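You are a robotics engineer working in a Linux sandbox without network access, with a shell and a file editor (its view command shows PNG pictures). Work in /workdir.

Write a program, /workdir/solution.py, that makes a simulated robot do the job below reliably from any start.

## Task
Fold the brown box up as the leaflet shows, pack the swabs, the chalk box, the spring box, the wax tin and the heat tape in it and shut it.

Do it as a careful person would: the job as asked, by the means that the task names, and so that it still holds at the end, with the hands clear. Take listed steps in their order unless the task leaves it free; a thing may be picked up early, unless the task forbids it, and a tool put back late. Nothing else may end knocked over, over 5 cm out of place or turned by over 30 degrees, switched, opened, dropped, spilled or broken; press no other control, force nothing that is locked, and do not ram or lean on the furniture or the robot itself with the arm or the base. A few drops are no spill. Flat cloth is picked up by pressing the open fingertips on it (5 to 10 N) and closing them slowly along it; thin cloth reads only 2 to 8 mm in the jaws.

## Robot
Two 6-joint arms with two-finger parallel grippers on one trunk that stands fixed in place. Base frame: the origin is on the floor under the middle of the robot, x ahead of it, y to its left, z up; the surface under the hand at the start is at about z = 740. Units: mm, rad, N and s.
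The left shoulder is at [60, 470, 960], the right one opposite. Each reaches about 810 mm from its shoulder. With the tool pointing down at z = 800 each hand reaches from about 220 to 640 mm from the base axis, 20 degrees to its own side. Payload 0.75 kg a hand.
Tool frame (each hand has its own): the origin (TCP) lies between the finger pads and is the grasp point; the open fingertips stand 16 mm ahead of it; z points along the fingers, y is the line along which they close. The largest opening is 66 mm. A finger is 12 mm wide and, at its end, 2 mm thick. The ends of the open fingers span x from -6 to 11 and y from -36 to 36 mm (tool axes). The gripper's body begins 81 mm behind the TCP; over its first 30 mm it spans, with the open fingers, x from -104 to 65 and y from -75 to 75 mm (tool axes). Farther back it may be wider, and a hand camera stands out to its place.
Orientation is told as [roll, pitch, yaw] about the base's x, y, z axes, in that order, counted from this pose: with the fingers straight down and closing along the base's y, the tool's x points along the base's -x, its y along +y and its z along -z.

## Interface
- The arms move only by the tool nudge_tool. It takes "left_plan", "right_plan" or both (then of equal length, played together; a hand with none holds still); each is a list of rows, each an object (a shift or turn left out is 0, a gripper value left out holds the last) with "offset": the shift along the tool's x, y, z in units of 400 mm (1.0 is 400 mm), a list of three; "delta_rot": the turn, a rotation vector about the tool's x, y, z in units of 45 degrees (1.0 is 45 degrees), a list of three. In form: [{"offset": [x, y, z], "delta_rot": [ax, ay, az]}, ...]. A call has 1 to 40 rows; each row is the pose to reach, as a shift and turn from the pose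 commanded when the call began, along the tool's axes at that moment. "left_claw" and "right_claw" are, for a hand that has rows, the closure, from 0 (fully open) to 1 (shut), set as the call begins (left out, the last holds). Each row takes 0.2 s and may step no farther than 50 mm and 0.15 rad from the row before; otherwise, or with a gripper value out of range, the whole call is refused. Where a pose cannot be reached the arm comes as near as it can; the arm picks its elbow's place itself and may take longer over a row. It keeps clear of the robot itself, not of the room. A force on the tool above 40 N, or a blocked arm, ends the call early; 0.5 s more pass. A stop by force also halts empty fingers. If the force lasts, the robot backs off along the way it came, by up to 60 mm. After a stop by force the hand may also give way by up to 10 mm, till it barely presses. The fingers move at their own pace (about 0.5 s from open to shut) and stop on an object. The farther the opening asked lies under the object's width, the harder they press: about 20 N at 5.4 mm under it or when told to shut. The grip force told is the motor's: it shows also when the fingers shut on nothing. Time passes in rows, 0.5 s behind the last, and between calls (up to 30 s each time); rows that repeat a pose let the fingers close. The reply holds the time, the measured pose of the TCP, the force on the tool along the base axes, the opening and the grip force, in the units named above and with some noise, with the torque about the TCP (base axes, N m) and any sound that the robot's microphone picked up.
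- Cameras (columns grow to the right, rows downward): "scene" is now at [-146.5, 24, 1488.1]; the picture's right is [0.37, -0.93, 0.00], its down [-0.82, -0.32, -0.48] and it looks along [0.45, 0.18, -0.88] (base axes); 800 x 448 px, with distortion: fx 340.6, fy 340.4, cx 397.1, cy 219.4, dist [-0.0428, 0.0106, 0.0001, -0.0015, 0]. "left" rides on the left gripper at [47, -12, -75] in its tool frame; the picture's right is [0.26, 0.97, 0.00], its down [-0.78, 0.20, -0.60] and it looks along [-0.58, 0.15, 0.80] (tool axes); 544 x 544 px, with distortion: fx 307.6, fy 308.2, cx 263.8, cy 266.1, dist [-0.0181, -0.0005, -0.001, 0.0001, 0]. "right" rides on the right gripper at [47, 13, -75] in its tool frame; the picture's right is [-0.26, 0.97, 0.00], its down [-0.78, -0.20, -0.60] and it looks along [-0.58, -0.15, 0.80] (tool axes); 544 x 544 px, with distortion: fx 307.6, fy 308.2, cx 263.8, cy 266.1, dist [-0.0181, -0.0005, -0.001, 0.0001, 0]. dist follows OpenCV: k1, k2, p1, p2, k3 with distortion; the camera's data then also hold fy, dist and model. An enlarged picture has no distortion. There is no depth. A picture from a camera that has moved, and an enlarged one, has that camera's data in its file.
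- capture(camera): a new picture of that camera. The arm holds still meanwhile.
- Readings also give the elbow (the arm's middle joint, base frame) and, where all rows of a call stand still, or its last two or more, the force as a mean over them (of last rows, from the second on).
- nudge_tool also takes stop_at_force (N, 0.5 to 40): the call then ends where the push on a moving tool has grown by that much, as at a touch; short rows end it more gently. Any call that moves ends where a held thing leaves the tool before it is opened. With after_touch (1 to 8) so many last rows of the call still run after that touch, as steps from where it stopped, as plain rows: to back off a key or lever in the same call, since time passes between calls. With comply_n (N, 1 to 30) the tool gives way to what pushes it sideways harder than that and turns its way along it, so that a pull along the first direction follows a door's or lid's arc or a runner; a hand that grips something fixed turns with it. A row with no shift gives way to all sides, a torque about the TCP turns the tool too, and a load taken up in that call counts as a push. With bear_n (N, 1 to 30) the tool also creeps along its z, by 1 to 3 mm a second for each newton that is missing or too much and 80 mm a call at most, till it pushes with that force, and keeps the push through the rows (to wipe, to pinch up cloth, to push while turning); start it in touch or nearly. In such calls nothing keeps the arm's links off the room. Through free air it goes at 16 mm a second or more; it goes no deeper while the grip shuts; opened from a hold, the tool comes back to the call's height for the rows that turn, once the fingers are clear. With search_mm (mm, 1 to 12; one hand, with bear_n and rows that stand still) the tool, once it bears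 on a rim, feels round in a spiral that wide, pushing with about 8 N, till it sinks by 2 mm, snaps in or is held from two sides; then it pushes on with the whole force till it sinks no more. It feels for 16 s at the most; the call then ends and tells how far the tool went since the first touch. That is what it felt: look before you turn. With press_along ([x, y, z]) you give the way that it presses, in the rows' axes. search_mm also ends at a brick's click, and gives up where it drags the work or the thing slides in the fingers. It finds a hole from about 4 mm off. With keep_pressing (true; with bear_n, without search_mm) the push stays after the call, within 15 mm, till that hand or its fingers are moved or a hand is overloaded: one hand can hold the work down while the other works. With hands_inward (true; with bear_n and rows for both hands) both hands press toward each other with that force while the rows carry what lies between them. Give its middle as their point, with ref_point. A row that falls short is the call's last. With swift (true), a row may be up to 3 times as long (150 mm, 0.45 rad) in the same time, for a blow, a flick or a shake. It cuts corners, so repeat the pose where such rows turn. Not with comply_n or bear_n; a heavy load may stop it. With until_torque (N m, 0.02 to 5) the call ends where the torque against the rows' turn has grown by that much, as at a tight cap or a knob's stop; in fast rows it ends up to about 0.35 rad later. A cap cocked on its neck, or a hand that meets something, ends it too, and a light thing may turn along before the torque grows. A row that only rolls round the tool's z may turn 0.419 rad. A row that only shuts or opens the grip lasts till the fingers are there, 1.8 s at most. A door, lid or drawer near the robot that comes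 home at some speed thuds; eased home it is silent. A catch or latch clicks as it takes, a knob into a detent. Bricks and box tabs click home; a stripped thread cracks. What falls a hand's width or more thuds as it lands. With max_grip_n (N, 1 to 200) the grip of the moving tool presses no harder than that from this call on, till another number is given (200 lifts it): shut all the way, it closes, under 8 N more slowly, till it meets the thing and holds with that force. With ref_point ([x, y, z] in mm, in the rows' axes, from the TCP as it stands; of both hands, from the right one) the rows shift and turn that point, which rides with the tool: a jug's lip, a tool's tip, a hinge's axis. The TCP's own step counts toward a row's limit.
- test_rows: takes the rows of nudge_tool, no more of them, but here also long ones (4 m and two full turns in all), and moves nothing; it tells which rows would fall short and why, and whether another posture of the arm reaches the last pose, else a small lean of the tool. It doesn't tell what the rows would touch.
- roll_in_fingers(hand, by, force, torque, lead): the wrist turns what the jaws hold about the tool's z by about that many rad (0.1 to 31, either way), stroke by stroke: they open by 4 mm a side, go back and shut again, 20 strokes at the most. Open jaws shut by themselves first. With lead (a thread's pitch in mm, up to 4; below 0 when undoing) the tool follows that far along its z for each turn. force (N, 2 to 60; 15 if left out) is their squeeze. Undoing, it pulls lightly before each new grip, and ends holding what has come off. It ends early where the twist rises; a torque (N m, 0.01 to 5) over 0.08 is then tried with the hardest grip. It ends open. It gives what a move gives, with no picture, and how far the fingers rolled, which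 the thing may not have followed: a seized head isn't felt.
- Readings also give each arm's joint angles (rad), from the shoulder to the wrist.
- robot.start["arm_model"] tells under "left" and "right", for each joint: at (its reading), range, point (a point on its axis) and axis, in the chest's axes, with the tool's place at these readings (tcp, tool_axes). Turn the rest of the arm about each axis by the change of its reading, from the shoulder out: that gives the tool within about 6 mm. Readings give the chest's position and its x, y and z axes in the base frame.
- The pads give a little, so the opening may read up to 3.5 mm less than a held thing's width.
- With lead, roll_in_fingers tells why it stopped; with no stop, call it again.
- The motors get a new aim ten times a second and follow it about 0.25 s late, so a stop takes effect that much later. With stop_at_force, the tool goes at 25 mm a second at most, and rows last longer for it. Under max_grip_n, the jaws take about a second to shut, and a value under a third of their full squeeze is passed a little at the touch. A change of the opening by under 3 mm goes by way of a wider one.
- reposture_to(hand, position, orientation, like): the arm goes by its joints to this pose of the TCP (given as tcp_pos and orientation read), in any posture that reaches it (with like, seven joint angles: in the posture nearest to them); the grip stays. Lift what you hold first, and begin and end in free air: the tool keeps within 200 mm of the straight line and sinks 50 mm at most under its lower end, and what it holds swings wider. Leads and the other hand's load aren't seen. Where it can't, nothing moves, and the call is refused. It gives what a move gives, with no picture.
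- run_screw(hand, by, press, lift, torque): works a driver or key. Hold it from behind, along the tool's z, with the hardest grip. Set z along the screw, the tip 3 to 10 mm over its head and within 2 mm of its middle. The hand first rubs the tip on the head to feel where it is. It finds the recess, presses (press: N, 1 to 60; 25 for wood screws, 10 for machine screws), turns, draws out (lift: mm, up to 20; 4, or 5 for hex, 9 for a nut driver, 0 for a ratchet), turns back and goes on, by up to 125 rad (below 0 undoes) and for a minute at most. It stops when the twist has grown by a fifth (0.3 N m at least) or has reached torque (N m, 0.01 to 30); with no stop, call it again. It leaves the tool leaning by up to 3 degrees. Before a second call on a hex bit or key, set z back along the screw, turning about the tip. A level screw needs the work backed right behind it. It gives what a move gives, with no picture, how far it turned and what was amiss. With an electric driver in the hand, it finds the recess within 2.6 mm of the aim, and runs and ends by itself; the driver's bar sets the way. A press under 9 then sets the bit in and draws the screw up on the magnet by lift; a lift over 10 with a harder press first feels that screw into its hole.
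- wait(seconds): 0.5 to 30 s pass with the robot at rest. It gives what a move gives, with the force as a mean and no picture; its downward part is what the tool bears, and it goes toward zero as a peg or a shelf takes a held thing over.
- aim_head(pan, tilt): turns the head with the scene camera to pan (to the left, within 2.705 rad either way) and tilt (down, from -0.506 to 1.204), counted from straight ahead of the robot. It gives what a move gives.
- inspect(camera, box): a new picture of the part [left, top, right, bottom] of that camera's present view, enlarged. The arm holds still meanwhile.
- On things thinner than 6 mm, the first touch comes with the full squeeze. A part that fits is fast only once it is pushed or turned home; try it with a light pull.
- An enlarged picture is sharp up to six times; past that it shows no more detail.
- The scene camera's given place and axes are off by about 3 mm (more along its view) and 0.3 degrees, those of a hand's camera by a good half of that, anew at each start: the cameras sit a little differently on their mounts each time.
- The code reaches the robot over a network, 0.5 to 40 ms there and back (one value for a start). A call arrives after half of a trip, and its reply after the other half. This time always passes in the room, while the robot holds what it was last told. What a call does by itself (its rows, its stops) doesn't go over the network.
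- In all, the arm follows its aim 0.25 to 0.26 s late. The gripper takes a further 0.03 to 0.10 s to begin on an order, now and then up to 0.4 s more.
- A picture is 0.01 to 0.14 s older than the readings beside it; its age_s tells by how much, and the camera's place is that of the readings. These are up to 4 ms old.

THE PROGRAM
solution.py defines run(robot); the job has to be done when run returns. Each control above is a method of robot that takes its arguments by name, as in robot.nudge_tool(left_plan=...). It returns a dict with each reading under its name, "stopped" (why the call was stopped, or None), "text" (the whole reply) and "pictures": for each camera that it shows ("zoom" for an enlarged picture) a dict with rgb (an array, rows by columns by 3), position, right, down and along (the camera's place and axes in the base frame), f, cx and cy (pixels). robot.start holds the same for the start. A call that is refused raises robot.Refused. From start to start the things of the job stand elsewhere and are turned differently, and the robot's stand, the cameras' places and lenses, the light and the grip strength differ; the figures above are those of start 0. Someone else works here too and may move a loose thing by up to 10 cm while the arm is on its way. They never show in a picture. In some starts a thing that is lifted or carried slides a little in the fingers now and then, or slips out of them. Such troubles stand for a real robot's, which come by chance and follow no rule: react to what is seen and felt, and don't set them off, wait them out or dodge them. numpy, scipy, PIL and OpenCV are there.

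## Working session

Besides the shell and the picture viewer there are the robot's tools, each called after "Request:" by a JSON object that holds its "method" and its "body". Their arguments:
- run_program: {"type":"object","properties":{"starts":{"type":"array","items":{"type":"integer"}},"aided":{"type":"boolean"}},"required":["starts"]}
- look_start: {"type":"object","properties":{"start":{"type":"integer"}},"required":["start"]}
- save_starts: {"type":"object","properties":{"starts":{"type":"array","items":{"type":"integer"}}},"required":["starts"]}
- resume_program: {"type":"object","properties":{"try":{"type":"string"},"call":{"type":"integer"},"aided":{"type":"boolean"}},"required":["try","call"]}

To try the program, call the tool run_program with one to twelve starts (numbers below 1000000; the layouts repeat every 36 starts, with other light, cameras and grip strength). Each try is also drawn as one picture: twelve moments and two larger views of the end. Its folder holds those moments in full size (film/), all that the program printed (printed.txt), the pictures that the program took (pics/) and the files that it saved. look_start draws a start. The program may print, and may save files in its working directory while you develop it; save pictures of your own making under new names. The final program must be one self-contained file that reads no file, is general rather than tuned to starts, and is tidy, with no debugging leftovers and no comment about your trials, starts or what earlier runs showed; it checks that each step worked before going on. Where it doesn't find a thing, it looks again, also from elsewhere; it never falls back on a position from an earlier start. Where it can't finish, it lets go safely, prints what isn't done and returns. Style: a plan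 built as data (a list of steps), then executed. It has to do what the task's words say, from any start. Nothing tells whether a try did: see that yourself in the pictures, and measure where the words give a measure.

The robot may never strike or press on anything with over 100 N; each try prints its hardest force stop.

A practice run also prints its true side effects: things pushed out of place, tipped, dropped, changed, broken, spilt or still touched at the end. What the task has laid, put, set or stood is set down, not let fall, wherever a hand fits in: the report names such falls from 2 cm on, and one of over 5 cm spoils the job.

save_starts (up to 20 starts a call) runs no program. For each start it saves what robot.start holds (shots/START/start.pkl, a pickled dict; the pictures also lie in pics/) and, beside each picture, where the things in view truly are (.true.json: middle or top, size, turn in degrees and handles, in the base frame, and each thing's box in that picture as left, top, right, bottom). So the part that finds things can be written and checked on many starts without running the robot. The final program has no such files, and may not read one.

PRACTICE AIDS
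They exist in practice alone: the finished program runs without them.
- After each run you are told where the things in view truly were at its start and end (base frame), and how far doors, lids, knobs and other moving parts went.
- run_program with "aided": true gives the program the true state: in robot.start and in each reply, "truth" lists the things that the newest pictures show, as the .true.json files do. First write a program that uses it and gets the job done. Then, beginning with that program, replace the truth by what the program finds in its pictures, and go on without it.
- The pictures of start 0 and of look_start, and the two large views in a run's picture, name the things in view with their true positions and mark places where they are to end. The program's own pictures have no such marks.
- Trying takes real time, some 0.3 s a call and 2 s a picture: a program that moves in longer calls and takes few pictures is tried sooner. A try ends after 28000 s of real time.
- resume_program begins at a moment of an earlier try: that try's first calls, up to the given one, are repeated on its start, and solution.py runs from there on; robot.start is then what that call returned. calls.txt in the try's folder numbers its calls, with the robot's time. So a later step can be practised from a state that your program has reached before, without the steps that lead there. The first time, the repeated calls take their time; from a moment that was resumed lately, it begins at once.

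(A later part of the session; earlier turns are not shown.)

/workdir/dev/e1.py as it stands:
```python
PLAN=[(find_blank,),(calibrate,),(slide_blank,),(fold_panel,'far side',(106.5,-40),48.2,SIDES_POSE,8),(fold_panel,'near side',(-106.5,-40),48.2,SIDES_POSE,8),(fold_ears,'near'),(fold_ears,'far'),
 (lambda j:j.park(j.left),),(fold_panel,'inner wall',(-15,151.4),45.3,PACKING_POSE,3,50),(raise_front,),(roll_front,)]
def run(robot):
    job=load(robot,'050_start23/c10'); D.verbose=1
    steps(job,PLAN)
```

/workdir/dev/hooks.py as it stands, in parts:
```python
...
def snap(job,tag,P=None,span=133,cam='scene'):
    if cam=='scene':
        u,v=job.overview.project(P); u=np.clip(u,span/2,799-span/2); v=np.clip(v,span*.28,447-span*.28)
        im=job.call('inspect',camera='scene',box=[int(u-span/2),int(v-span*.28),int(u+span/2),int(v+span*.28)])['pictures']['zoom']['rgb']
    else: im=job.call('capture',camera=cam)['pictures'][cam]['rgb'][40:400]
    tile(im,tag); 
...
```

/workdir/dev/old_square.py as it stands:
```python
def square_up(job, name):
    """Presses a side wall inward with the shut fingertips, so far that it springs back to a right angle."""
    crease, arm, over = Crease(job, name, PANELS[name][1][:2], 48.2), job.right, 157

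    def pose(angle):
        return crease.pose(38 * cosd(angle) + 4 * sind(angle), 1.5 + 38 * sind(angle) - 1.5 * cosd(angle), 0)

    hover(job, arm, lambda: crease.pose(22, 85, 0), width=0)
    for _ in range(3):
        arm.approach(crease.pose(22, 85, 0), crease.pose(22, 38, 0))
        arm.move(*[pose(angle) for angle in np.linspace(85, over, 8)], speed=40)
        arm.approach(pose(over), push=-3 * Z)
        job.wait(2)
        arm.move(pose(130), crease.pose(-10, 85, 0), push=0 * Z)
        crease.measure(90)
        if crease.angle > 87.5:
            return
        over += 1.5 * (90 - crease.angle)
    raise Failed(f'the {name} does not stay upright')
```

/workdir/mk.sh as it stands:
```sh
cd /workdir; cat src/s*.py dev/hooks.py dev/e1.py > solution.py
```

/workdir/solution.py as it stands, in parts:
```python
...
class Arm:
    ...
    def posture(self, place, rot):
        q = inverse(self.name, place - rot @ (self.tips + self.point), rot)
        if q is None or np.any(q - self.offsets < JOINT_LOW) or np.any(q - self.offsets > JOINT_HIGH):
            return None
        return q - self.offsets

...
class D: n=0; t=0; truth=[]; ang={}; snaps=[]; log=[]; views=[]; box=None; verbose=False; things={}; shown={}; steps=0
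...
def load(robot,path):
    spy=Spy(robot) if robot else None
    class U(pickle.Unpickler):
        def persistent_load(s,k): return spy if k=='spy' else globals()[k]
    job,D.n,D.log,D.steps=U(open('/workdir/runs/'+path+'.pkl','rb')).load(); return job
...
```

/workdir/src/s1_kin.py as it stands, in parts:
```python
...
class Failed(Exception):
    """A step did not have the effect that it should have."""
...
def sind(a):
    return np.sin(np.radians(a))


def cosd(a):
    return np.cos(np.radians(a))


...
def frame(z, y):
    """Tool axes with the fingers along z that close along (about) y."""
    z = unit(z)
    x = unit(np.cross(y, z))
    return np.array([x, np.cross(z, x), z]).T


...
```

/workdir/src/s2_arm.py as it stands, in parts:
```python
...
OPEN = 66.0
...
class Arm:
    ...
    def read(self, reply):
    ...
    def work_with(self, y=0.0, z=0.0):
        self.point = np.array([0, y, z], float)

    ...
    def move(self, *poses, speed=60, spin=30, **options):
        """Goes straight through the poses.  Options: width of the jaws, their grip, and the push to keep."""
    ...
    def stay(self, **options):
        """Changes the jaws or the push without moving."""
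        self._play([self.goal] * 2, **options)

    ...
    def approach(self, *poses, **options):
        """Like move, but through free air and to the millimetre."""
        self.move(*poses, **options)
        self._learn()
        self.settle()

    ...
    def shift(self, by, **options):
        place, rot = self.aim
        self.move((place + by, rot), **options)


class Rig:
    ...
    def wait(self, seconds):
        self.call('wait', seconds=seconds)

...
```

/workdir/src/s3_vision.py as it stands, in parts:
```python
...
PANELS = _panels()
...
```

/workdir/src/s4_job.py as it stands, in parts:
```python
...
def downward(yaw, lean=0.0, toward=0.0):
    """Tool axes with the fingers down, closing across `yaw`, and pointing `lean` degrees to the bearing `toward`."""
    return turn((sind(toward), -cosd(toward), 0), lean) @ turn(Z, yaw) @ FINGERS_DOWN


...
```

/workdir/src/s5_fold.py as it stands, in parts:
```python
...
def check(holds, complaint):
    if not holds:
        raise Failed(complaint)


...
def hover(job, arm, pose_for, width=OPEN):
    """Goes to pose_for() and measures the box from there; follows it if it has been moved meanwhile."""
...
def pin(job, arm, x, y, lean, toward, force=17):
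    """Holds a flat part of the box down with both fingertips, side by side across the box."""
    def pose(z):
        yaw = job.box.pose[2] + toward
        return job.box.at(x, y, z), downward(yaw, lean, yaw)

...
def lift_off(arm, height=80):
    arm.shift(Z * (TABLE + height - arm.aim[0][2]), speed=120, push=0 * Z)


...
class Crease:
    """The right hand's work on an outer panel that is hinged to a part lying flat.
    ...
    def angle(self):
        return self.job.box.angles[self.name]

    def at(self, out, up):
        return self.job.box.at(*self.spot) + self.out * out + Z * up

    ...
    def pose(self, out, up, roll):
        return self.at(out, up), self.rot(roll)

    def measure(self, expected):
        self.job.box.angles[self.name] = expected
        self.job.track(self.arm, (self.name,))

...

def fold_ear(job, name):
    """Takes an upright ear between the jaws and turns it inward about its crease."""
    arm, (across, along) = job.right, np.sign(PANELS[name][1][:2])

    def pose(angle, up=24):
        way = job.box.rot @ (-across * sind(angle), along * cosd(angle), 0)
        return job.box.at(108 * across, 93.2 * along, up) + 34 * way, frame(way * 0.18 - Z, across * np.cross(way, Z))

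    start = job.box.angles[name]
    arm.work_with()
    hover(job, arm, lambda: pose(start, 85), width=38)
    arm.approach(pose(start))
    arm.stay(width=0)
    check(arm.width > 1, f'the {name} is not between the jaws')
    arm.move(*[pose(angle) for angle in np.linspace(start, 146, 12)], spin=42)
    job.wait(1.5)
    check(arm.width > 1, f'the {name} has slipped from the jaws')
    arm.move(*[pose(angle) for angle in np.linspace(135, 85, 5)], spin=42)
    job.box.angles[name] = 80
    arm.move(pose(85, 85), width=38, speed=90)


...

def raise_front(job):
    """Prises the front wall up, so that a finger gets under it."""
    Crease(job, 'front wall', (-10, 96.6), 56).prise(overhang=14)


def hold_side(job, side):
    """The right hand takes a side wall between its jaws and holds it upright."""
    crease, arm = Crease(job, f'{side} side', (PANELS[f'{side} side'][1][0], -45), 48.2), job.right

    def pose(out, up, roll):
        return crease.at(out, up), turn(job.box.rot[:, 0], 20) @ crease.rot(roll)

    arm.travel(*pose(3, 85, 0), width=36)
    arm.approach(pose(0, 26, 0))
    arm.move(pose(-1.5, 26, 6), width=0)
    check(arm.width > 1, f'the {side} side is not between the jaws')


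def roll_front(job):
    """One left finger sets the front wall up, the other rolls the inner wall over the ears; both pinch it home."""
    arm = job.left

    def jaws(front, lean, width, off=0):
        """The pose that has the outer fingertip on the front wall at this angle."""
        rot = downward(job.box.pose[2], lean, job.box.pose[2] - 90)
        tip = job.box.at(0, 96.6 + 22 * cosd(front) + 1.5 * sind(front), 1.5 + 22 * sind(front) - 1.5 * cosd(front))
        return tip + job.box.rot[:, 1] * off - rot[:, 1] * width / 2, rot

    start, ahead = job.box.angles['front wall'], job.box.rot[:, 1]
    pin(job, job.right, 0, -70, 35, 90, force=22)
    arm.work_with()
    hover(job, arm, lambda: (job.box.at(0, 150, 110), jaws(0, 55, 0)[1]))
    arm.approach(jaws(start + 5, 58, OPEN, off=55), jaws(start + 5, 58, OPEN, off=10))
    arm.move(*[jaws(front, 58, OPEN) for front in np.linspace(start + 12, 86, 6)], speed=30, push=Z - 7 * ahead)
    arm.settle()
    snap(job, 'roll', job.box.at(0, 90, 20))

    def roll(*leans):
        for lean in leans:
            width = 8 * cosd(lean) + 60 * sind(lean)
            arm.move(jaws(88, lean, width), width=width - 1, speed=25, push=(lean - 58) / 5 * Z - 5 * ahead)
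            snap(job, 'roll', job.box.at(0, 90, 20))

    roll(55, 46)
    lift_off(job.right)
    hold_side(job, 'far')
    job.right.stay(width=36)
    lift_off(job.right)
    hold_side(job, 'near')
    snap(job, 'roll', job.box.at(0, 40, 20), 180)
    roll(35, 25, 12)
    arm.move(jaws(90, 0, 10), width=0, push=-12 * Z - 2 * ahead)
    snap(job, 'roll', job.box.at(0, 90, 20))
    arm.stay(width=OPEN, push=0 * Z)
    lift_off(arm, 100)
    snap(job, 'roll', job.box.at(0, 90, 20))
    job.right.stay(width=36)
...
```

View /workdir/runs/054_start23/snaps0.jpg

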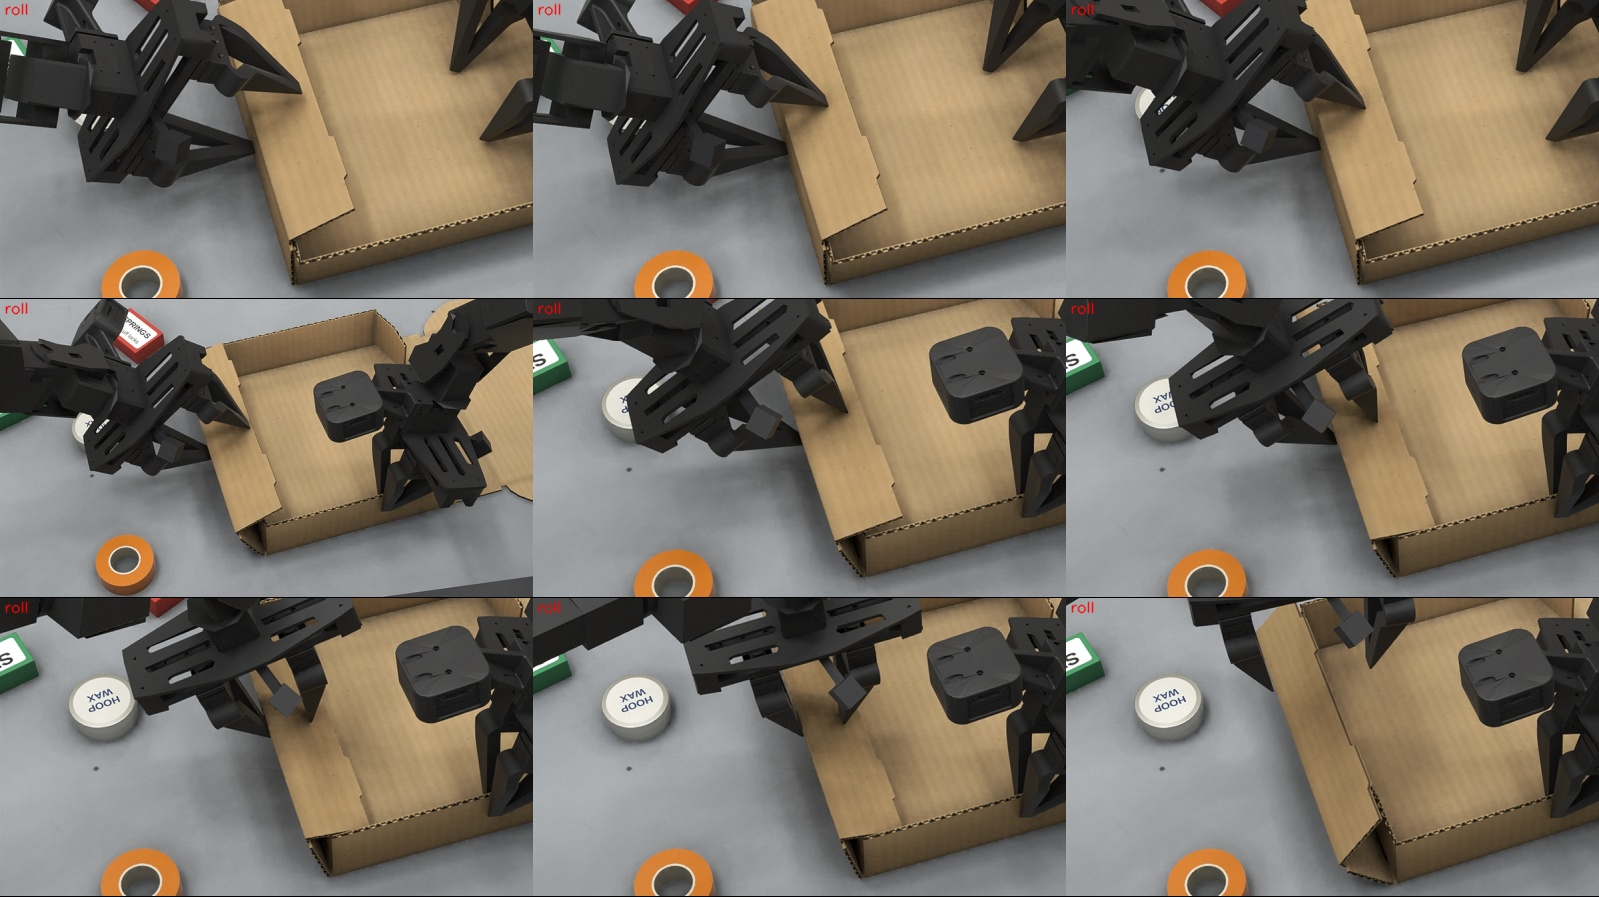

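```bash
cd /workdir && python3 - <<'E'
p='src/s5_fold.py'; s=open(p).read()
a=s.index('def hold_side'); b=s.index('def roll_front')
open('dev/old_square.py','a').write(s[a:b])
s=s[:a]+'''def roll_front(job):
    """One left finger sets the front wall up; the other rolls the inner wall over the ears and into its slots."""
    arm = job.left

    def finger(y, z, lean, offset):
        rot = downward(job.box.pose[2], lean, job.box.pose[2] - 90)
        return job.box.at(0, y, z) + rot[:, 1] * offset, rot

    def outside(front, lean, width, off=0):
        """The pose that has the outer fingertip on the front wall at this angle."""
        return finger(96.6 + 29 * cosd(front - 3) + off, 1.5 + 29 * sind(front - 3), lean, -width / 2)

    start, ahead = job.box.angles['front wall'], job.box.rot[:, 1]
    pin(job, job.right, 0, -70, 35, 90, force=22)
    arm.work_with()
    hover(job, arm, lambda: finger(150, 110, 58, 0))
    arm.approach(outside(start, 58, OPEN, off=45), outside(start, 58, OPEN, off=8))
    arm.move(*[outside(front, 58, OPEN) for front in np.linspace(start + 5, 83, 6)], speed=30, push=Z - 5 * ahead)
    arm.move(outside(82, 58, 53), outside(76, 52, 53), width=52, speed=25, push=-3 * ahead)
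    snap(job, 'roll', job.box.at(0, 90, 20))
    for y, z, lean, forth, down in ((73, 53, 42, 0, 4), (77, 36, 22, 0, 9), (76, 25, 3, 5, 9), (86, 17, -4, 12, 6),
                                    (88, 12, -4, 14, 10)):
        arm.move(finger(y, z, lean, 26), speed=25, push=forth * ahead - down * Z)
        snap(job, 'roll', job.box.at(0, 90, 20))
    arm.move(finger(70, 20, 0, 26), push=0 * Z)
    snap(job, 'roll', job.box.at(0, 90, 20))
    lift_off(arm, 100)
    snap(job, 'roll', job.box.at(0, 90, 20))
    snap(job, 'roll', cam='right')
    lift_off(job.right)
'''
open(p,'w').write(s)
E
sh mk.sh; python3 dev/dry.py 23 v 2>&1 | grep -E "FAILED|dry|DRY|Error"
```

```text
dry ok 49 s 4 views
```

Request:
{"method": "resume_program", "body": {"try": "050_start23", "call": 238, "aided": true}}

```text
start 23: the program ran to its end; ended at 427 s after 16 calls; force stops 0; side effects: kit box is still touched; kit box inner is still touched; picture: runs/055_start23/film.png
truly, at the start (base frame, mm): brown box middle [437.0, -215.0, 741.0], turned -172.0 degrees; swabs middle [480.0, 182.0, 750.0], turned 115.0 degrees; brown box inside top [438.0, -217.0, 743.0], turned -172.0 degrees; chalk box middle [384.0, 276.0, 749.0], turned -116.0 degrees; spring box middle [562.0, 44.0, 750.0], turned -142.0 degrees; wax tin middle [440.0, 73.0, 750.0], turned 112.0 degrees; heat tape middle [288.0, 33.0, 749.0], turned 78.0 degrees; brown box right front ear middle [290.0, -113.0, 741.0], turned to -0.0 degrees (shut 90.0, open 0.0); brown box front wall middle [420.0, -96.0, 741.0], turned to -0.0 degrees (shut 90.0, open 0.0); brown box wall top middle [416.0, -69.0, 741.0], turned to -0.0 degrees (shut 90.0, open 0.0); brown box right side middle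 [308.0, -234.0, 741.0], turned to 0.0 degrees (shut 90.0, open 0.0); brown box inner wall middle [412.0, -42.0, 741.0], turned to 0.0 degrees (shut 90.0, open 0.0); brown box left front ear middle [549.0, -75.0, 741.0], turned to -0.0 degrees (shut 90.0, open 0.0); brown box right back ear middle [326.0, -353.0, 741.0], turned to 0.0 degrees (shut 90.0, open 0.0); brown box back wall middle [455.0, -335.0, 741.0], turned to -0.0 degrees (shut 90.0, open 0.0); brown box left side middle [567.0, -196.0, 741.0], turned to 0.0 degrees (shut 90.0, open 0.0)
truly, at the end (base frame, mm): brown box middle [395.0, -115.0, 741.0], turned -172.0 degrees; swabs middle [480.0, 182.0, 750.0], turned 115.0 degrees; brown box inside top [395.0, -117.0, 743.0], turned -172.0 degrees; chalk box middle [384.0, 276.0, 749.0], turned -116.0 degrees; spring box middle [562.0, 44.0, 750.0], turned -142.0 degrees; wax tin middle [438.0, 88.0, 750.0], turned 107.0 degrees; heat tape middle [282.0, 67.0, 749.0], turned 76.0 degrees; brown box wall top middle [380.0, -9.0, 792.0], turned to 3.0 degrees (shut 90.0, open 0.0); brown box inner wall middle [383.0, -32.0, 799.0], turned to 90.2 degrees (shut 90.0, open 0.0); brown box front wall middle [381.0, -15.0, 765.0], turned to 78.5 degrees (shut 90.0, open 0.0); brown box back wall middle [412.0, -235.0, 741.0], turned to 0.2 degrees (shut 90.0, open 0.0); brown box left front ear middle [466.0, -12.0, 772.0], turned to 91.9 degrees (shut 90.0, open 0.0); brown box right front ear middle [299.0, -33.0, 771.0], turned to 86.6 degrees (shut 90.0, open 0.0); brown box left back ear middle [495.0, -202.0, 771.0], turned to 77.1 degrees (shut 90.0, open 0.0); brown box right back ear middle [323.0, -225.0, 771.0], turned to 78.7 degrees (shut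 90.0, open 0.0); brown box left side middle [506.0, -100.0, 765.0], turned to 75.8 degrees (shut 90.0, open 0.0)
truly, parts that move: brown box right front ear turns from 90 (shut) to 0 (open) degrees: -0 at the start, -0 to 87.2 on the way, 86.6 at the end; brown box front wall turns from 90 (shut) to 0 (open) degrees: -0 at the start, -0 to 81.6 on the way, 78.5 at the end; brown box wall top turns from 90 (shut) to 0 (open) degrees: -0 at the start, -0 to 3 on the way, 3 at the end; brown box right side turns from 90 (shut) to 0 (open) degrees: 0 at the start, 0 to 78.4 on the way, 78.4 at the end; brown box inner wall turns from 90 (shut) to 0 (open) degrees: 0 at the start, 0 to 90.2 on the way, 90.2 at the end; brown box left front ear turns from 90 (shut) to 0 (open) degrees: -0 at the start, -0 to 91.9 on the way, 91.9 at the end; brown box right back ear turns from 90 (shut) to 0 (open) degrees: 0 at the start, 0 to 78.7 on the way, 78.7 at the end; brown box back wall turns from 90 (shut) to 0 (open) degrees: -0 at the start, -0 to 0.2 on the way, 0.2 at the end
239 406 hover+3 r e [0.2 1.2 1.3] z81.3 w 65.5 F [11  4 -5] B395,-115,741,8 t0 nS=78 fS=77 FW=32 nF=80 fF=77 nB=79 fB=77
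241 406 track [ 388.8 -114.     8.1] fw=33(1) iw=74(1) ns=81(2) nfe=80(2) nbe=80(2) fs=78(1) ffe=78(1) fbe=77(2) [387   8] [42 26] | B395,-115,741,8 t0 
242 410 pin+8 r e [-1.9  0.8 -1.3] z8.5 w 65.5 F [-7 -3  5] B395,-115,741,8 t0 
243 410 pin+8 r e [-0.3  0.1 -1.3] z8.6 w 65.5 F [ 0  0 -7] B395,-115,741,8 t0 
244 412 pin+8 r e [0.6 0.  0.7] z5.6 w 65.5 F [ 0 -2 26] B395,-115,741,8 t0 
245 418 hover+3 l e [-2.7 -0.4  0.1] z110.1 w 65.9 F [-1  0  4] B395,-115,741,8 t0 IW=74
247 418 track [ 388.4 -117.1    8. ] fw=33(1) iw=74(1) ns=81(2) nfe=80(2) nbe=80(2) fs=79(1) ffe=77(1) fbe=78(2) [332   9] [117   7] | B395,-115,741,8 t0 
248 421 roll_front+16 l e [-0.1  0.6  0.5] z44.1 w 65.9 F [-6  7  6] B395,-115,741,8 t0 
249 423 roll_front+17 l e [-2.4 -0.3 -0.6] z57.4 w 65.9 F [-8 14  4] B395,-115,741,8 t0 FW=82 nF=87 fF=87
250 425 roll_front+18 l e [-1.9 -1.1  0.3] z50.4 w 52.3 F [ 1  2 -8] B395,-115,741,8 t0 FW=78 WT=2 IW=78
252 427 roll_front+22 l e [-0.1 -6.3  8.2] z43.8 w 53.0 F [-6  4 11] B395,-115,741,8 t0 IW=90 fF=92
FAILED 10 roll_front the left hand cannot reach [375. -25. 775.]
CHECKPOINT fail 254 427 B395,-115,741,8 t0 fS=76 FW=78 WT=3 IW=90 nF=87 fF=92 nB=79 fB=77
```

```bash
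cd /workdir && python3 - <<'E'
G={'__name__':'sol'}; exec(open('/workdir/solution.py').read(),G); globals().update({k:v for k,v in G.items() if k[0]!='_'})
j=load(None,'055_start23/fail'); a=j.left
print(np.degrees(a.goal),np.degrees(a.offsets))
for y,z,l in ((73, 53, 42), (75,45,32),(76,40,27),(77, 36, 22), (76, 25, 3), (86, 17, -4)):
    rot=downward(8,l,-82); print(l,np.degrees(a.posture(j.box.at(0,y,z)+26*rot[:,1],rot)))
for l in D.log[-6:]: print(np.degrees(l[3]))
E
```

```text
[  49.2   41.9   91.9 -111.4  -23.5  174.8] [ 0.4 -0.  -0.  -0.2  0.7  3.3]
42 [49.2 41.9 91.8 67.8 22.1 -4.4]
32 [50.8 42.8 85.4 35.3 27.5 28.2]
27 [51.6 44.  81.4 24.6 32.5 38.8]
22 [52.5 45.5 76.9 16.9 38.6 46.4]
3 [55.9 57.4 50.6  1.6 68.7 60.6]
-4 [56.6 62.5 41.2 -1.5 79.2 62.1]
[  24.4   35.1  110.2   61.3   37.9 -119.7]
[ 41.1  27.8 113.1 -72.8 -35.7 132.1]
[ 44.8  41.4 104.1 -62.8 -35.4 123.3]
[ 47.   41.9  98.4 -67.4 -32.1 130.9]
[ 47.7  41.2  96.9 -80.  -27.2 143.4]
[  49.2   41.9   91.9 -111.4  -23.5  174.8]
```

```bash
cd /workdir && python3 - <<'E'
p='src/s5_fold.py'; s=open(p).read()
s=s.replace("finger(150, 110, 58, 0)","finger(160, 110, 42, 0)")
a=s.index('def fold_ear(job'); b=s.index('def raise_front')
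s=s[:a]+'''def square_up(job, name):
    """Presses a side wall inward with the shut fingertips, so that it springs back to nearly a right angle."""
    crease, arm = Crease(job, name, PANELS[name][1][:2], 48.2), job.right

    def pose(angle):
        return crease.pose(39 * cosd(angle) + 4 * sind(angle), 1.5 + 39 * sind(angle) - 1.5 * cosd(angle), 0)

    hover(job, arm, lambda: crease.pose(22, 85, 0), width=0)
    for force in (12, 17, 22):
        arm.approach(crease.pose(22, 85, 0), crease.pose(22, 39, 0))
        arm.move(*[pose(angle) for angle in np.linspace(85, 144, 7)], speed=40)
        arm.stay(push=-force * Z - 5 * crease.out)
        job.wait(3)
        arm.move(pose(120), crease.pose(-10, 85, 0), push=0 * Z)
        crease.measure(85)
        if crease.angle > 83.5:
            return
    raise Failed(f'the {name} does not stay upright')


def fold_ear(job, name, over):
    """Takes an upright ear between the jaws and turns it inward about its crease, to the angle `over`."""
    arm, (across, along) = job.right, np.sign(PANELS[name][1][:2])

    def pose(angle, up=25):
        way = job.box.rot @ (-across * sind(angle), along * cosd(angle), 0)
        return job.box.at(108 * across, 93.2 * along, up) + 44 * way, frame(way * 0.18 - Z, across * np.cross(way, Z))

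    start, rest = job.box.angles[name], 0.65 * over - 14
    arm.work_with()
    hover(job, arm, lambda: pose(start, 85), width=38)
    arm.approach(pose(start))
    arm.stay(width=0)
    check(arm.width > 1, f'the {name} is not between the jaws')
    arm.move(*[pose(angle) for angle in np.linspace(start, over, 12)], spin=42)
    job.wait(2)
    check(arm.width > 1, f'the {name} has slipped from the jaws')
    arm.move(*[pose(angle) for angle in np.linspace(over - 10, rest, 5)], spin=42)
    job.box.angles[name] = rest
    arm.move(pose(rest, 85), width=38, speed=90)


def fold_ears(job, side):
    """The left hand holds the front flap down while the right folds the two ears of one side wall."""
    pin(job, job.left, 58 if side == 'near' else -40, 180, 35, -90)
    square_up(job, f'{side} side')
    fold_ear(job, f'{side} back ear', 148)
    fold_ear(job, f'{side} front ear', 157)
    job.right.shift(-90 * Y, speed=150)
    lift_off(job.left)


'''+s[b:]
open(p,'w').write(s)
p='dev/e1.py'; s=open(p).read()
s=s.replace("'050_start23/c10'","'045_start23/c5'")
open(p,'w').write(s)
E
sh mk.sh; python3 dev/dry.py 23 v 2>&1 | grep -E "FAILED|dry|DRY|Error"
```

```text
dry ok 326 s 38 views
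```

Request:
{"method": "resume_program", "body": {"try": "045_start23", "call": 113, "aided": true}}

```text
start 23: the program ran to its end; ended at 479 s after 182 calls; force stops 1, the hardest at 40 N; side effects: kit box is still touched; kit box inner is still touched; kit box left back ear is still touched; picture: runs/056_start23/film.png
truly, at the start (base frame, mm): brown box middle [437.0, -215.0, 741.0], turned -172.0 degrees; swabs middle [480.0, 182.0, 750.0], turned 115.0 degrees; brown box inside top [438.0, -217.0, 743.0], turned -172.0 degrees; chalk box middle [384.0, 276.0, 749.0], turned -116.0 degrees; spring box middle [562.0, 44.0, 750.0], turned -142.0 degrees; wax tin middle [440.0, 73.0, 750.0], turned 112.0 degrees; heat tape middle [288.0, 33.0, 749.0], turned 78.0 degrees; brown box right front ear middle [290.0, -113.0, 741.0], turned to -0.0 degrees (shut 90.0, open 0.0); brown box front wall middle [420.0, -96.0, 741.0], turned to -0.0 degrees (shut 90.0, open 0.0); brown box wall top middle [416.0, -69.0, 741.0], turned to -0.0 degrees (shut 90.0, open 0.0); brown box right side middle [308.0, -234.0, 741.0], turned to 0.0 degrees (shut 90.0, open 0.0); brown box inner wall middle [412.0, -42.0, 741.0], turned to 0.0 degrees (shut 90.0, open 0.0); brown box left front ear middle [549.0, -75.0, 741.0], turned to -0.0 degrees (shut 90.0, open 0.0); brown box right back ear middle [326.0, -353.0, 741.0], turned to 0.0 degrees (shut 90.0, open 0.0); brown box back wall middle [455.0, -335.0, 741.0], turned to -0.0 degrees (shut 90.0, open 0.0); brown box left side middle [567.0, -196.0, 741.0], turned to 0.0 degrees (shut 90.0, open 0.0)
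truly, at the end (base frame, mm): brown box middle [392.0, -116.0, 741.0], turned -173.0 degrees; swabs middle [480.0, 182.0, 750.0], turned 115.0 degrees; brown box inside top [392.0, -118.0, 743.0], turned -173.0 degrees; chalk box middle [384.0, 276.0, 749.0], turned -116.0 degrees; spring box middle [562.0, 44.0, 750.0], turned -142.0 degrees; wax tin middle [437.0, 88.0, 750.0], turned 107.0 degrees; heat tape middle [280.0, 66.0, 749.0], turned 83.0 degrees; brown box inner wall middle [381.0, -30.0, 790.0], turned to 110.4 degrees (shut 90.0, open 0.0); brown box wall top middle [379.0, -7.0, 791.0], turned to 5.2 degrees (shut 90.0, open 0.0); brown box front wall middle [380.0, -14.0, 765.0], turned to 75.2 degrees (shut 90.0, open 0.0); brown box back wall middle [407.0, -236.0, 742.0], turned to 0.1 degrees (shut 90.0, open 0.0); brown box left back ear middle [484.0, -203.0, 767.0], turned to 81.7 degrees (shut 90.0, open 0.0); brown box right back ear middle [323.0, -222.0, 767.0], turned to 82.4 degrees (shut 90.0, open 0.0); brown box left front ear middle [459.0, -13.0, 767.0], turned to 87.8 degrees (shut 90.0, open 0.0); brown box right front ear middle [303.0, -34.0, 767.0], turned to 91.3 degrees (shut 90.0, open 0.0); brown box left side middle [499.0, -103.0, 766.0], turned to 86.4 degrees (shut 90.0, open 0.0)
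truly, parts that move: brown box right front ear turns from 90 (shut) to 0 (open) degrees: -0 at the start, -20.1 to 154.6 on the way, 91.3 at the end; brown box front wall turns from 90 (shut) to 0 (open) degrees: -0 at the start, -1.1 to 81.2 on the way, 75.2 at the end; brown box wall top turns from 90 (shut) to 0 (open) degrees: -0 at the start, -0.2 to 9.5 on the way, 5.2 at the end; brown box right side turns from 90 (shut) to 0 (open) degrees: 0 at the start, 0 to 145.1 on the way, 87.3 at the end; brown box inner wall turns from 90 (shut) to 0 (open) degrees: 0 at the start, 0 to 129.1 on the way, 110.4 at the end; brown box left front ear turns from 90 (shut) to 0 (open) degrees: -0 at the start, -19.7 to 150.4 on the way, 87.8 at the end; brown box right back ear turns from 90 (shut) to 0 (open) degrees: 0 at the start, -20.4 to 148.4 on the way, 82.4 at the end; brown box back wall turns from 90 (shut) to 0 (open) degrees: -0 at the start, -0.3 to 0.1 on the way, 0.1 at the end
z1.9 w 65.9 F [ -7 -11  25] B392,-109,741,8 t0 
267 440 stroke+9 r e [-0.1  0.6  0.2] z2.1 w 61.2 F [ 1  6 22] B392,-109,741,7 t0 
268 444 stroke+12 r e [-0.4  2.4 -0.4] z2.6 w 55.0 F [ 2  9 20] B392,-110,741,8 t0 FW=63
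270 447 stroke+14 r e [ 2.6 -0.3  5.4] z16.4 w 65.9 F [-9 -9  2] B392,-116,741,7 t0 FW=31
271 450 stroke+16 r e [0.3 0.3 0.1] z101.1 w 65.9 F [-13 -20  -1] B392,-116,741,7 t0 
273 450 track [ 387.7 -118.4    7.2] fw=30(1) iw=75(1) ns=86(2) nfe=88(2) nbe=82(2) fs=86(1) ffe=89(2) fbe=82(1) [290  34] [116   6] | B392,-116,741,7 t0 
CHECKPOINT c10 273 450 B392,-116,741,7 t0 nS=85 fS=85 FW=31 IW=73 nF=87 fF=85 nB=82 fB=82
274 454 hover+3 r e [-0.8 -0.7 -0.4] z79.6 w 65.9 F [12  5 -5] B392,-116,741,7 t0 
276 454 track [ 386.3 -115.7    7.2] fw=32(0) iw=74(1) ns=85(2) nfe=88(2) nbe=82(2) fs=86(1) ffe=88(2) fbe=82(2) [410  10] [51 20] | B392,-116,741,7 t0 
277 457 pin+8 r e [-1.4  0.1  0. ] z9.9 w 65.9 F [-6 -3  6] B392,-116,741,7 t0 
278 459 pin+8 r e [-1.  -0.5  1.1] z5.9 w 65.9 F [ 2 -1 24] B392,-116,741,7 t0 
279 463 hover+3 l e [0.2 1.7 0.2] z110.2 w 65.9 F [2 0 4] B392,-116,741,7 t0 
281 463 track [ 385.6 -118.3    7.2] fw=32(0) iw=74(1) ns=85(2) nfe=88(2) nbe=82(2) fs=86(0) ffe=88(2) fbe=82(2) [357   8] [98  8] | B392,-116,741,7 t0 
282 466 roll_front+16 l e [-0.1  0.8  0.1] z43.0 w 65.9 F [-8  8  5] B392,-116,741,7 t0 FW=30
283 468 roll_front+17 l e [-1.5 -0.3 -0.2] z57.8 w 65.9 F [-8 13  4] B392,-117,741,7 t0 FW=81 nF=88 fF=88
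284 470 roll_front+18 l e [-1.2 -1.5  1.4] z51.5 w 52.3 F [ 0  4 -8] B392,-117,741,7 t0 FW=78 IW=77
286 472 roll_front+22 l e [-0.9 -0.3 -1. ] z34.6 w 52.3 F [-7  7  7] B392,-117,741,7 t0 FW=71 WT=5 IW=107
288 474 roll_front+22 l e [ 0.4 -9.4 11.6] z37.9 w 53.0 F [-6  6 17] B392,-117,741,7 t0 FW=78 nF=97 fF=97
290 476 roll_front+22 l e [  0.5 -10.7  20.6] z44.3 w 53.0 F [-11  11  24] B392,-117,741,7 t0 nS=87 FW=81 nF=100 fF=100
292 478 roll_front+22 l e [  1.1 -14.4  28.8] z47.7 w 54.2 F [-13   6  24] B392,-116,741,7 t0 FW=75 IW=111 nF=92 fF=88
!! 294 stopped in row 4 (left hand): the force on the tool passed its limit at 40 N (the readings []
294 479 roll_front+22 l e [0. 0. 0.] z48.5 w 53.8 F [-6 10  0] B392,-116,741,7 t0 fS=86
FAILED 10 roll_front a move ended early: stopped in row 4 (left hand): the force on the tool passed its limit at 40 N (the readings are from after the stop); the commanded pose is now the measured one
CHECKPOINT fail 295 479 B392,-116,741,7 t0 fS=86 FW=75 WT=5 IW=110 nF=91 fF=88 nB=82 fB=82
```

View /workdir/runs/056_start23/snaps0.jpg

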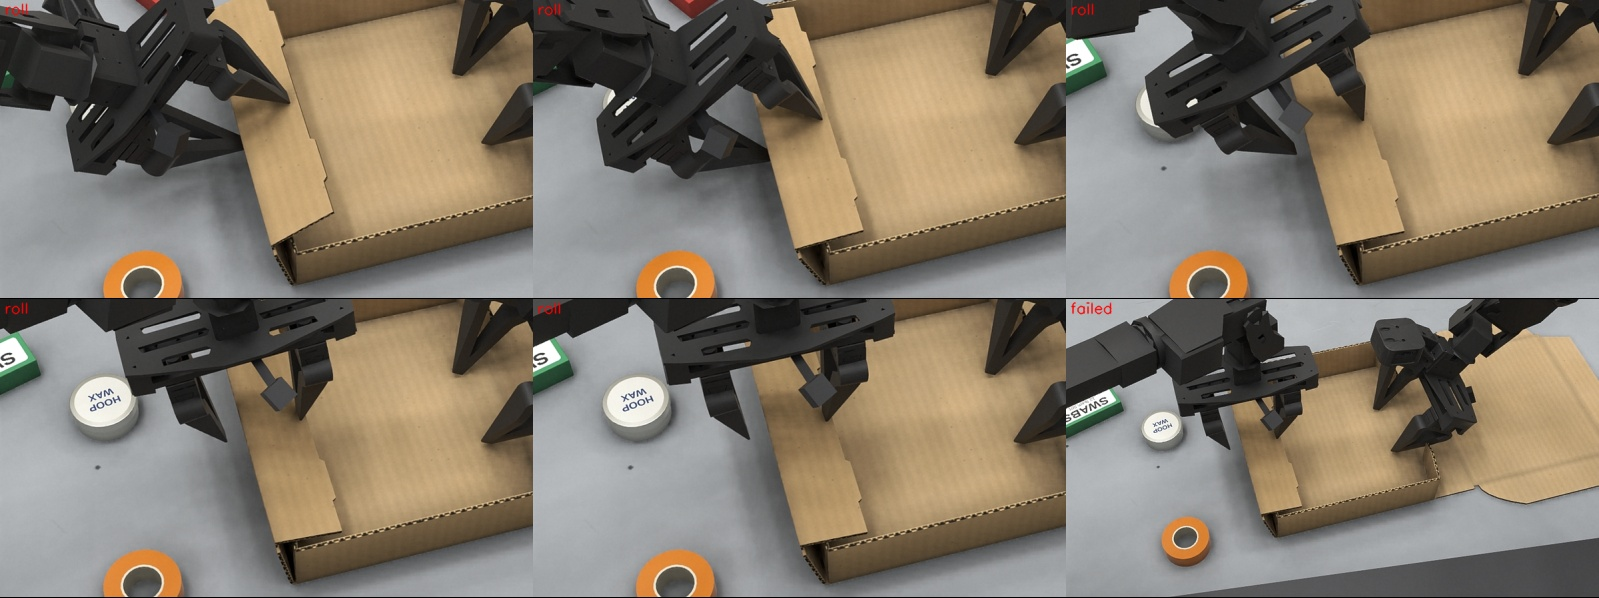

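```bash
cd /workdir && grep -E "square_up\+1[0-3]|CHECK|fold_ear\+1[346]" runs/056_start23/printed.txt | cut -c1-130
```

```text
127 205 square_up+10 r e [-4.4  1.3  1.2] z26.8 w 0.0 F [-12  -6  10] B419,-216,741,0 t0 nS=138 nF=-3 nB=-3
128 206 square_up+11 r e [-2.8  1.4 -0.8] z24.9 w 0.0 F [-12  -5  19] B419,-216,741,0 t0 nS=141 nF=-8 nB=-8
130 212 square_up+13 r e [0.9 0.9 0.8] z85.8 w 0.0 F [ 0  0 -7] B420,-217,742,1 t0 nS=85 nF=-6 nB=-6
139 228 fold_ear+14 r e [0.3 1.9 0. ] z25.0 w 2.0 F [ 5  5 -3] B419,-216,742,0 t0 nS=91 nB=148
148 249 fold_ear+14 r e [ 3.6 -2.   0.9] z25.9 w 2.0 F [10  8 -9] B418,-216,742,0 t0 nF=154
CHECKPOINT c6 153 260 B416,-213,742,1 t0 nS=85 fS=80 nF=87 nB=82
164 275 square_up+10 r e [ 5.4 -0.6  7.8] z33.5 w 0.0 F [16  7  0] B416,-213,742,1 t0 fS=129
165 276 square_up+11 r e [ 0.4 -0.6  4.3] z29.9 w 0.0 F [8 2 5] B416,-213,741,1 t0 fS=137 fF=-3 fB=-3
167 282 square_up+13 r e [0.6 1.9 1.7] z86.7 w 0.0 F [ 0  0 -7] B415,-213,742,1 t0 fS=82 fF=-0 fB=-0
171 287 square_up+10 r e [5.3 0.5 7. ] z32.6 w 0.0 F [16  8  0] B415,-213,742,1 t0 fS=130
172 288 square_up+11 r e [ 0.2 -0.2  2.4] z28.0 w 0.0 F [ 7  2 18] B415,-213,741,1 t0 fS=139 fF=-3 fB=-3
174 294 square_up+13 r e [-3.1 -1.2 -9.1] z75.9 w 0.0 F [ 0  0 -7] B415,-213,742,1 t0 fS=85 fF=-5 fB=-5
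182 304 fold_ear+14 r e [-0.7  0.7 -0.5] z24.5 w 2.0 F [-5 -3  5] B416,-213,742,1 t0 fB=146
193 326 fold_ear+14 r e [-2.7  2.4  0.1] z25.1 w 2.0 F [0 3 4] B420,-212,741,2 t0 fF=150
CHECKPOINT c7 198 336 B417,-211,742,1 t0 nS=85 fS=85 nF=87 fF=85 fB=82
CHECKPOINT c8 200 342 B417,-211,742,1 t0 nS=85 fS=85 nF=87 fF=85 nB=82 fB=82
CHECKPOINT c9 249 416 B391,-101,741,8 t0 nS=85 fS=85 IW=76 nF=87 fF=84 nB=82 fB=82
CHECKPOINT c10 273 450 B392,-116,741,7 t0 nS=85 fS=85 FW=31 IW=73 nF=87 fF=85 nB=82 fB=82
CHECKPOINT fail 295 479 B392,-116,741,7 t0 fS=86 FW=75 WT=5 IW=110 nF=91 fF=88 nB=82 fB=82
```

```bash
cd /workdir && python3 - <<'E'
p='src/s5_fold.py'; s=open(p).read()
s=s.replace("crease.pose(39 * cosd(angle) + 4 * sind(angle), 1.5 + 39 * sind(angle)","crease.pose(41 * cosd(angle) + 4 * sind(angle), 1.5 + 41 * sind(angle)")
s=s.replace("(12, 17, 22)","(19, 23, 27)").replace("crease.pose(22, 39, 0)","crease.pose(22, 42, 0)").replace("np.linspace(85, 144, 7)","np.linspace(85, 153, 7)")
s=s.replace("crease.measure(85)\n        if crease.angle > 83.5","crease.measure(89)\n        if crease.angle > 89")
s=s.replace("so that it springs back to nearly a right angle","so far that it springs back to a right angle")
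s=s.replace("96.6 + 29 * cosd(front - 3) + off, 1.5 + 29 * sind(front - 3)","96.6 + 22 * cosd(front - 4) + off, 1.5 + 22 * sind(front - 4)")
a=s.index("    arm.approach(outside(start, 58"); b=s.index("    arm.move(finger(70, 20")
s=s[:a]+'''    arm.approach(outside(start + 5, 58, OPEN, off=55), outside(start + 5, 58, OPEN, off=10))
    arm.move(*[outside(front, 58, OPEN) for front in np.linspace(start + 12, 90, 6)], speed=30, push=Z - 8 * ahead)
    for lean in (52, 45, 38, 30, 22, 15):
        width = 70 * sind(lean) + 3
        arm.move(outside(90, lean, width), width=width - 1, speed=25, push=(lean - 55) / 7 * Z - 7 * ahead)
        if lean in (45,30,15): snap(job, 'roll', job.box.at(0, 90, 20))
    arm.move(finger(88, 19, -2, 8), width=0, speed=25, push=-4 * Z)
    snap(job, 'roll', job.box.at(0, 90, 20))
    arm.move(finger(88, 19, -4, 8), speed=25, push=12 * ahead - 4 * Z)
    arm.move(finger(88, 15, -4, 8), width=16, speed=25, push=12 * ahead - 10 * Z)
    snap(job, 'roll', job.box.at(0, 90, 20))
    arm.move(finger(93, 25, 0, 0), width=OPEN, push=0 * Z)
'''+s[b:].split('\n',1)[1]
open(p,'w').write(s)
E
sh mk.sh; python3 dev/dry.py 23 v 2>&1 | grep -E "FAILED|dry|DRY|Error"
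```

```text
FAILED 5 fold_ears the near side does not stay upright
dry ok 59 s 10 views
```

```bash
cd /workdir && sed -i 's/crease.measure(89)/crease.measure(90)/' src/s5_fold.py; sh mk.sh; python3 dev/dry.py 23 v 2>&1 | grep -E "FAILED|dry|DRY|Error"
```

```text
dry ok 330 s 38 views
```

Request:
{"method": "resume_program", "body": {"try": "045_start23", "call": 113, "aided": true}}

```text
start 23: the program ran to its end; ended at 493 s after 194 calls; force stops 0; side effects: none; picture: runs/057_start23/film.png
truly, at the start (base frame, mm): brown box middle [437.0, -215.0, 741.0], turned -172.0 degrees; swabs middle [480.0, 182.0, 750.0], turned 115.0 degrees; brown box inside top [438.0, -217.0, 743.0], turned -172.0 degrees; chalk box middle [384.0, 276.0, 749.0], turned -116.0 degrees; spring box middle [562.0, 44.0, 750.0], turned -142.0 degrees; wax tin middle [440.0, 73.0, 750.0], turned 112.0 degrees; heat tape middle [288.0, 33.0, 749.0], turned 78.0 degrees; brown box right front ear middle [290.0, -113.0, 741.0], turned to -0.0 degrees (shut 90.0, open 0.0); brown box front wall middle [420.0, -96.0, 741.0], turned to -0.0 degrees (shut 90.0, open 0.0); brown box wall top middle [416.0, -69.0, 741.0], turned to -0.0 degrees (shut 90.0, open 0.0); brown box right side middle [308.0, -234.0, 741.0], turned to 0.0 degrees (shut 90.0, open 0.0); brown box inner wall middle [412.0, -42.0, 741.0], turned to 0.0 degrees (shut 90.0, open 0.0); brown box left front ear middle [549.0, -75.0, 741.0], turned to -0.0 degrees (shut 90.0, open 0.0); brown box right back ear middle [326.0, -353.0, 741.0], turned to 0.0 degrees (shut 90.0, open 0.0); brown box back wall middle [455.0, -335.0, 741.0], turned to -0.0 degrees (shut 90.0, open 0.0);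 brown box left side middle [567.0, -196.0, 741.0], turned to 0.0 degrees (shut 90.0, open 0.0)
truly, at the end (base frame, mm): brown box middle [390.0, -117.0, 741.0], turned -172.0 degrees; swabs middle [480.0, 182.0, 750.0], turned 115.0 degrees; brown box inside top [391.0, -118.0, 743.0], turned -172.0 degrees; chalk box middle [384.0, 276.0, 749.0], turned -116.0 degrees; spring box middle [562.0, 44.0, 750.0], turned -142.0 degrees; wax tin middle [437.0, 88.0, 750.0], turned 107.0 degrees; heat tape middle [279.0, 66.0, 749.0], turned 83.0 degrees; brown box inner wall middle [376.0, -8.0, 799.0], turned to 76.7 degrees (shut 90.0, open 0.0); brown box wall top middle [373.0, 10.0, 782.0], turned to 15.7 degrees (shut 90.0, open 0.0); brown box back wall middle [406.0, -236.0, 741.0], turned to 0.0 degrees (shut 90.0, open 0.0); brown box left back ear middle [483.0, -202.0, 766.0], turned to 82.7 degrees (shut 90.0, open 0.0); brown box right back ear middle [324.0, -223.0, 766.0], turned to 82.3 degrees (shut 90.0, open 0.0); brown box front wall middle [375.0, -6.0, 760.0], turned to 51.6 degrees (shut 90.0, open 0.0); brown box left front ear middle [455.0, -12.0, 767.0], turned to 85.6 degrees (shut 90.0, open 0.0); brown box right front ear middle [301.0, -34.0, 766.0], turned to 87.9 degrees (shut 90.0, open 0.0); brown box left side middle [497.0, -102.0, 766.0], turned to 87.8 degrees (shut 90.0, open 0.0)
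truly, parts that move: brown box right front ear turns from 90 (shut) to 0 (open) degrees: -0 at the start, -38.8 to 156.7 on the way, 87.9 at the end; brown box front wall turns from 90 (shut) to 0 (open) degrees: -0 at the start, -1.1 to 90.6 on the way, 51.6 at the end; brown box wall top turns from 90 (shut) to 0 (open) degrees: -0 at the start, -0.2 to 38 on the way, 15.7 at the end; brown box right side turns from 90 (shut) to 0 (open) degrees: 0 at the start, 0 to 151.1 on the way, 89.2 at the end; brown box inner wall turns from 90 (shut) to 0 (open) degrees: 0 at the start, 0 to 131.1 on the way, 76.7 at the end; brown box left front ear turns from 90 (shut) to 0 (open) degrees: -0 at the start, -34.1 to 149.3 on the way, 85.6 at the end; brown box right back ear turns from 90 (shut) to 0 (open) degrees: 0 at the start, -39.3 to 148.2 on the way, 82.3 at the end; brown box back wall turns from 90 (shut) to 0 (open) degrees: -0 at the start, -0.7 to 0.2 on the way, 0 at the end
,8 t0 
271 451 track [ 384.3 -118.8    8.4] fw=32(1) iw=75(1) ns=88(1) nfe=88(2) nbe=82(2) fs=87(1) ffe=88(2) fbe=82(2) [408  14] [55 18] | B390,-119,741,8 t0 
272 454 pin+8 r e [-1.7 -0.6 -0.3] z9.5 w 65.5 F [-7 -3  4] B389,-119,741,8 t0 
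273 455 pin+8 r e [ 0.3  0.3 -0.7] z9.1 w 65.5 F [-2 -1  2] B389,-119,741,8 t0 
274 456 pin+8 r e [ 0.8 -0.7  1. ] z5.8 w 65.5 F [-3 -1 20] B389,-119,741,8 t0 
275 460 hover+3 l e [1.  1.4 2.1] z112.1 w 65.9 F [1 0 4] B389,-119,741,8 t0 
277 460 track [ 383.2 -120.8    8.5] fw=32(0) iw=76(1) ns=88(2) nfe=88(2) nbe=82(2) fs=87(0) ffe=88(2) fbe=82(2) [355  11] [101  11] | B389,-119,741,8 t0 
278 464 roll_front+16 l e [-0.1  0.  -0. ] z41.1 w 65.9 F [-6  8  5] B389,-119,741,8 t0 WT=1
279 466 roll_front+17 l e [-2.4 -1.5  1.6] z53.0 w 65.9 F [-9 16  6] B390,-119,741,8 t0 FW=90 nF=90 fF=90
280 467 roll_front+20 l e [-1.6 -1.8  1.6] z47.9 w 57.3 F [ 1  3 -7] B390,-120,741,8 t0 
281 469 roll_front+20 l e [-1.1 -2.2  1.2] z43.2 w 51.9 F [-6 13  3] B391,-121,742,8 t0 IW=84
!! 283 stopped in row 3 (left hand): the held thing left the tool; the commanded pose is now the  []
285 472 roll_front+20 l e [-1.3 -3.7  6.2] z43.9 w 45.2 F [-4 10  1] B392,-122,741,8 t0 IW=86
286 474 roll_front+20 l e [-0.3 -4.6 10.5] z43.4 w 36.3 F [-9 15  4] B394,-123,741,8 t0 WT=3 IW=96
!! 288 stopped in row 3 (left hand): the held thing left the tool; the commanded pose is now the  []
290 478 roll_front+20 l e [ 0.4 -5.4 10.4] z39.4 w 27.3 F [-6 16  2] B395,-124,741,7 t0 WT=6 IW=113 nF=92
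!! 291 stopped in row 4 (left hand): the held thing left the tool; the commanded pose is now the  []
!! 293 stopped in row 2 (left hand): the held thing left the tool; the commanded pose is now the  []
295 484 roll_front+20 l e [ 0.2 -6.1  9.8] z36.0 w 21.4 F [-11  21   6] B395,-123,741,7 t0 IW=128 nF=90
297 486 roll_front+22 l e [ 0.5 -9.8 14.3] z33.6 w 13.7 F [-7 12  4] B395,-123,741,8 t0 WT=30
299 487 roll_front+24 l e [-1.4 -5.2 13.7] z33.3 w 12.5 F [-10   5   8] B393,-119,741,7 t0 fS=88 WT=37
300 488 roll_front+25 l e [ 0.8 -0.4  9.3] z24.9 w 17.6 F [ -1 -10   7] B392,-115,741,7 t0 
302 490 roll_front+27 l e [ 6.8 -0.8  4.2] z29.2 w 65.9 F [ 15 -20  -6] B392,-115,741,7 t0 FW=61 WT=16 IW=77 nF=88 fF=87
304 492 lift_off+1 l e [ 3.8 -2.6 14.9] z114.9 w 65.9 F [ 2 -4 -6] B392,-115,741,8 t0 FW=52
307 493 lift_off+1 r e [ 0.8  0.5 -0.8] z79.2 w 65.5 F [-1  0 -7] B390,-117,741,8 t0 
CHECKPOINT c11 307 493 B390,-117,741,8 t0 fS=88 FW=52 WT=16 IW=77 nF=88 fF=86 nB=82 fB=83
```

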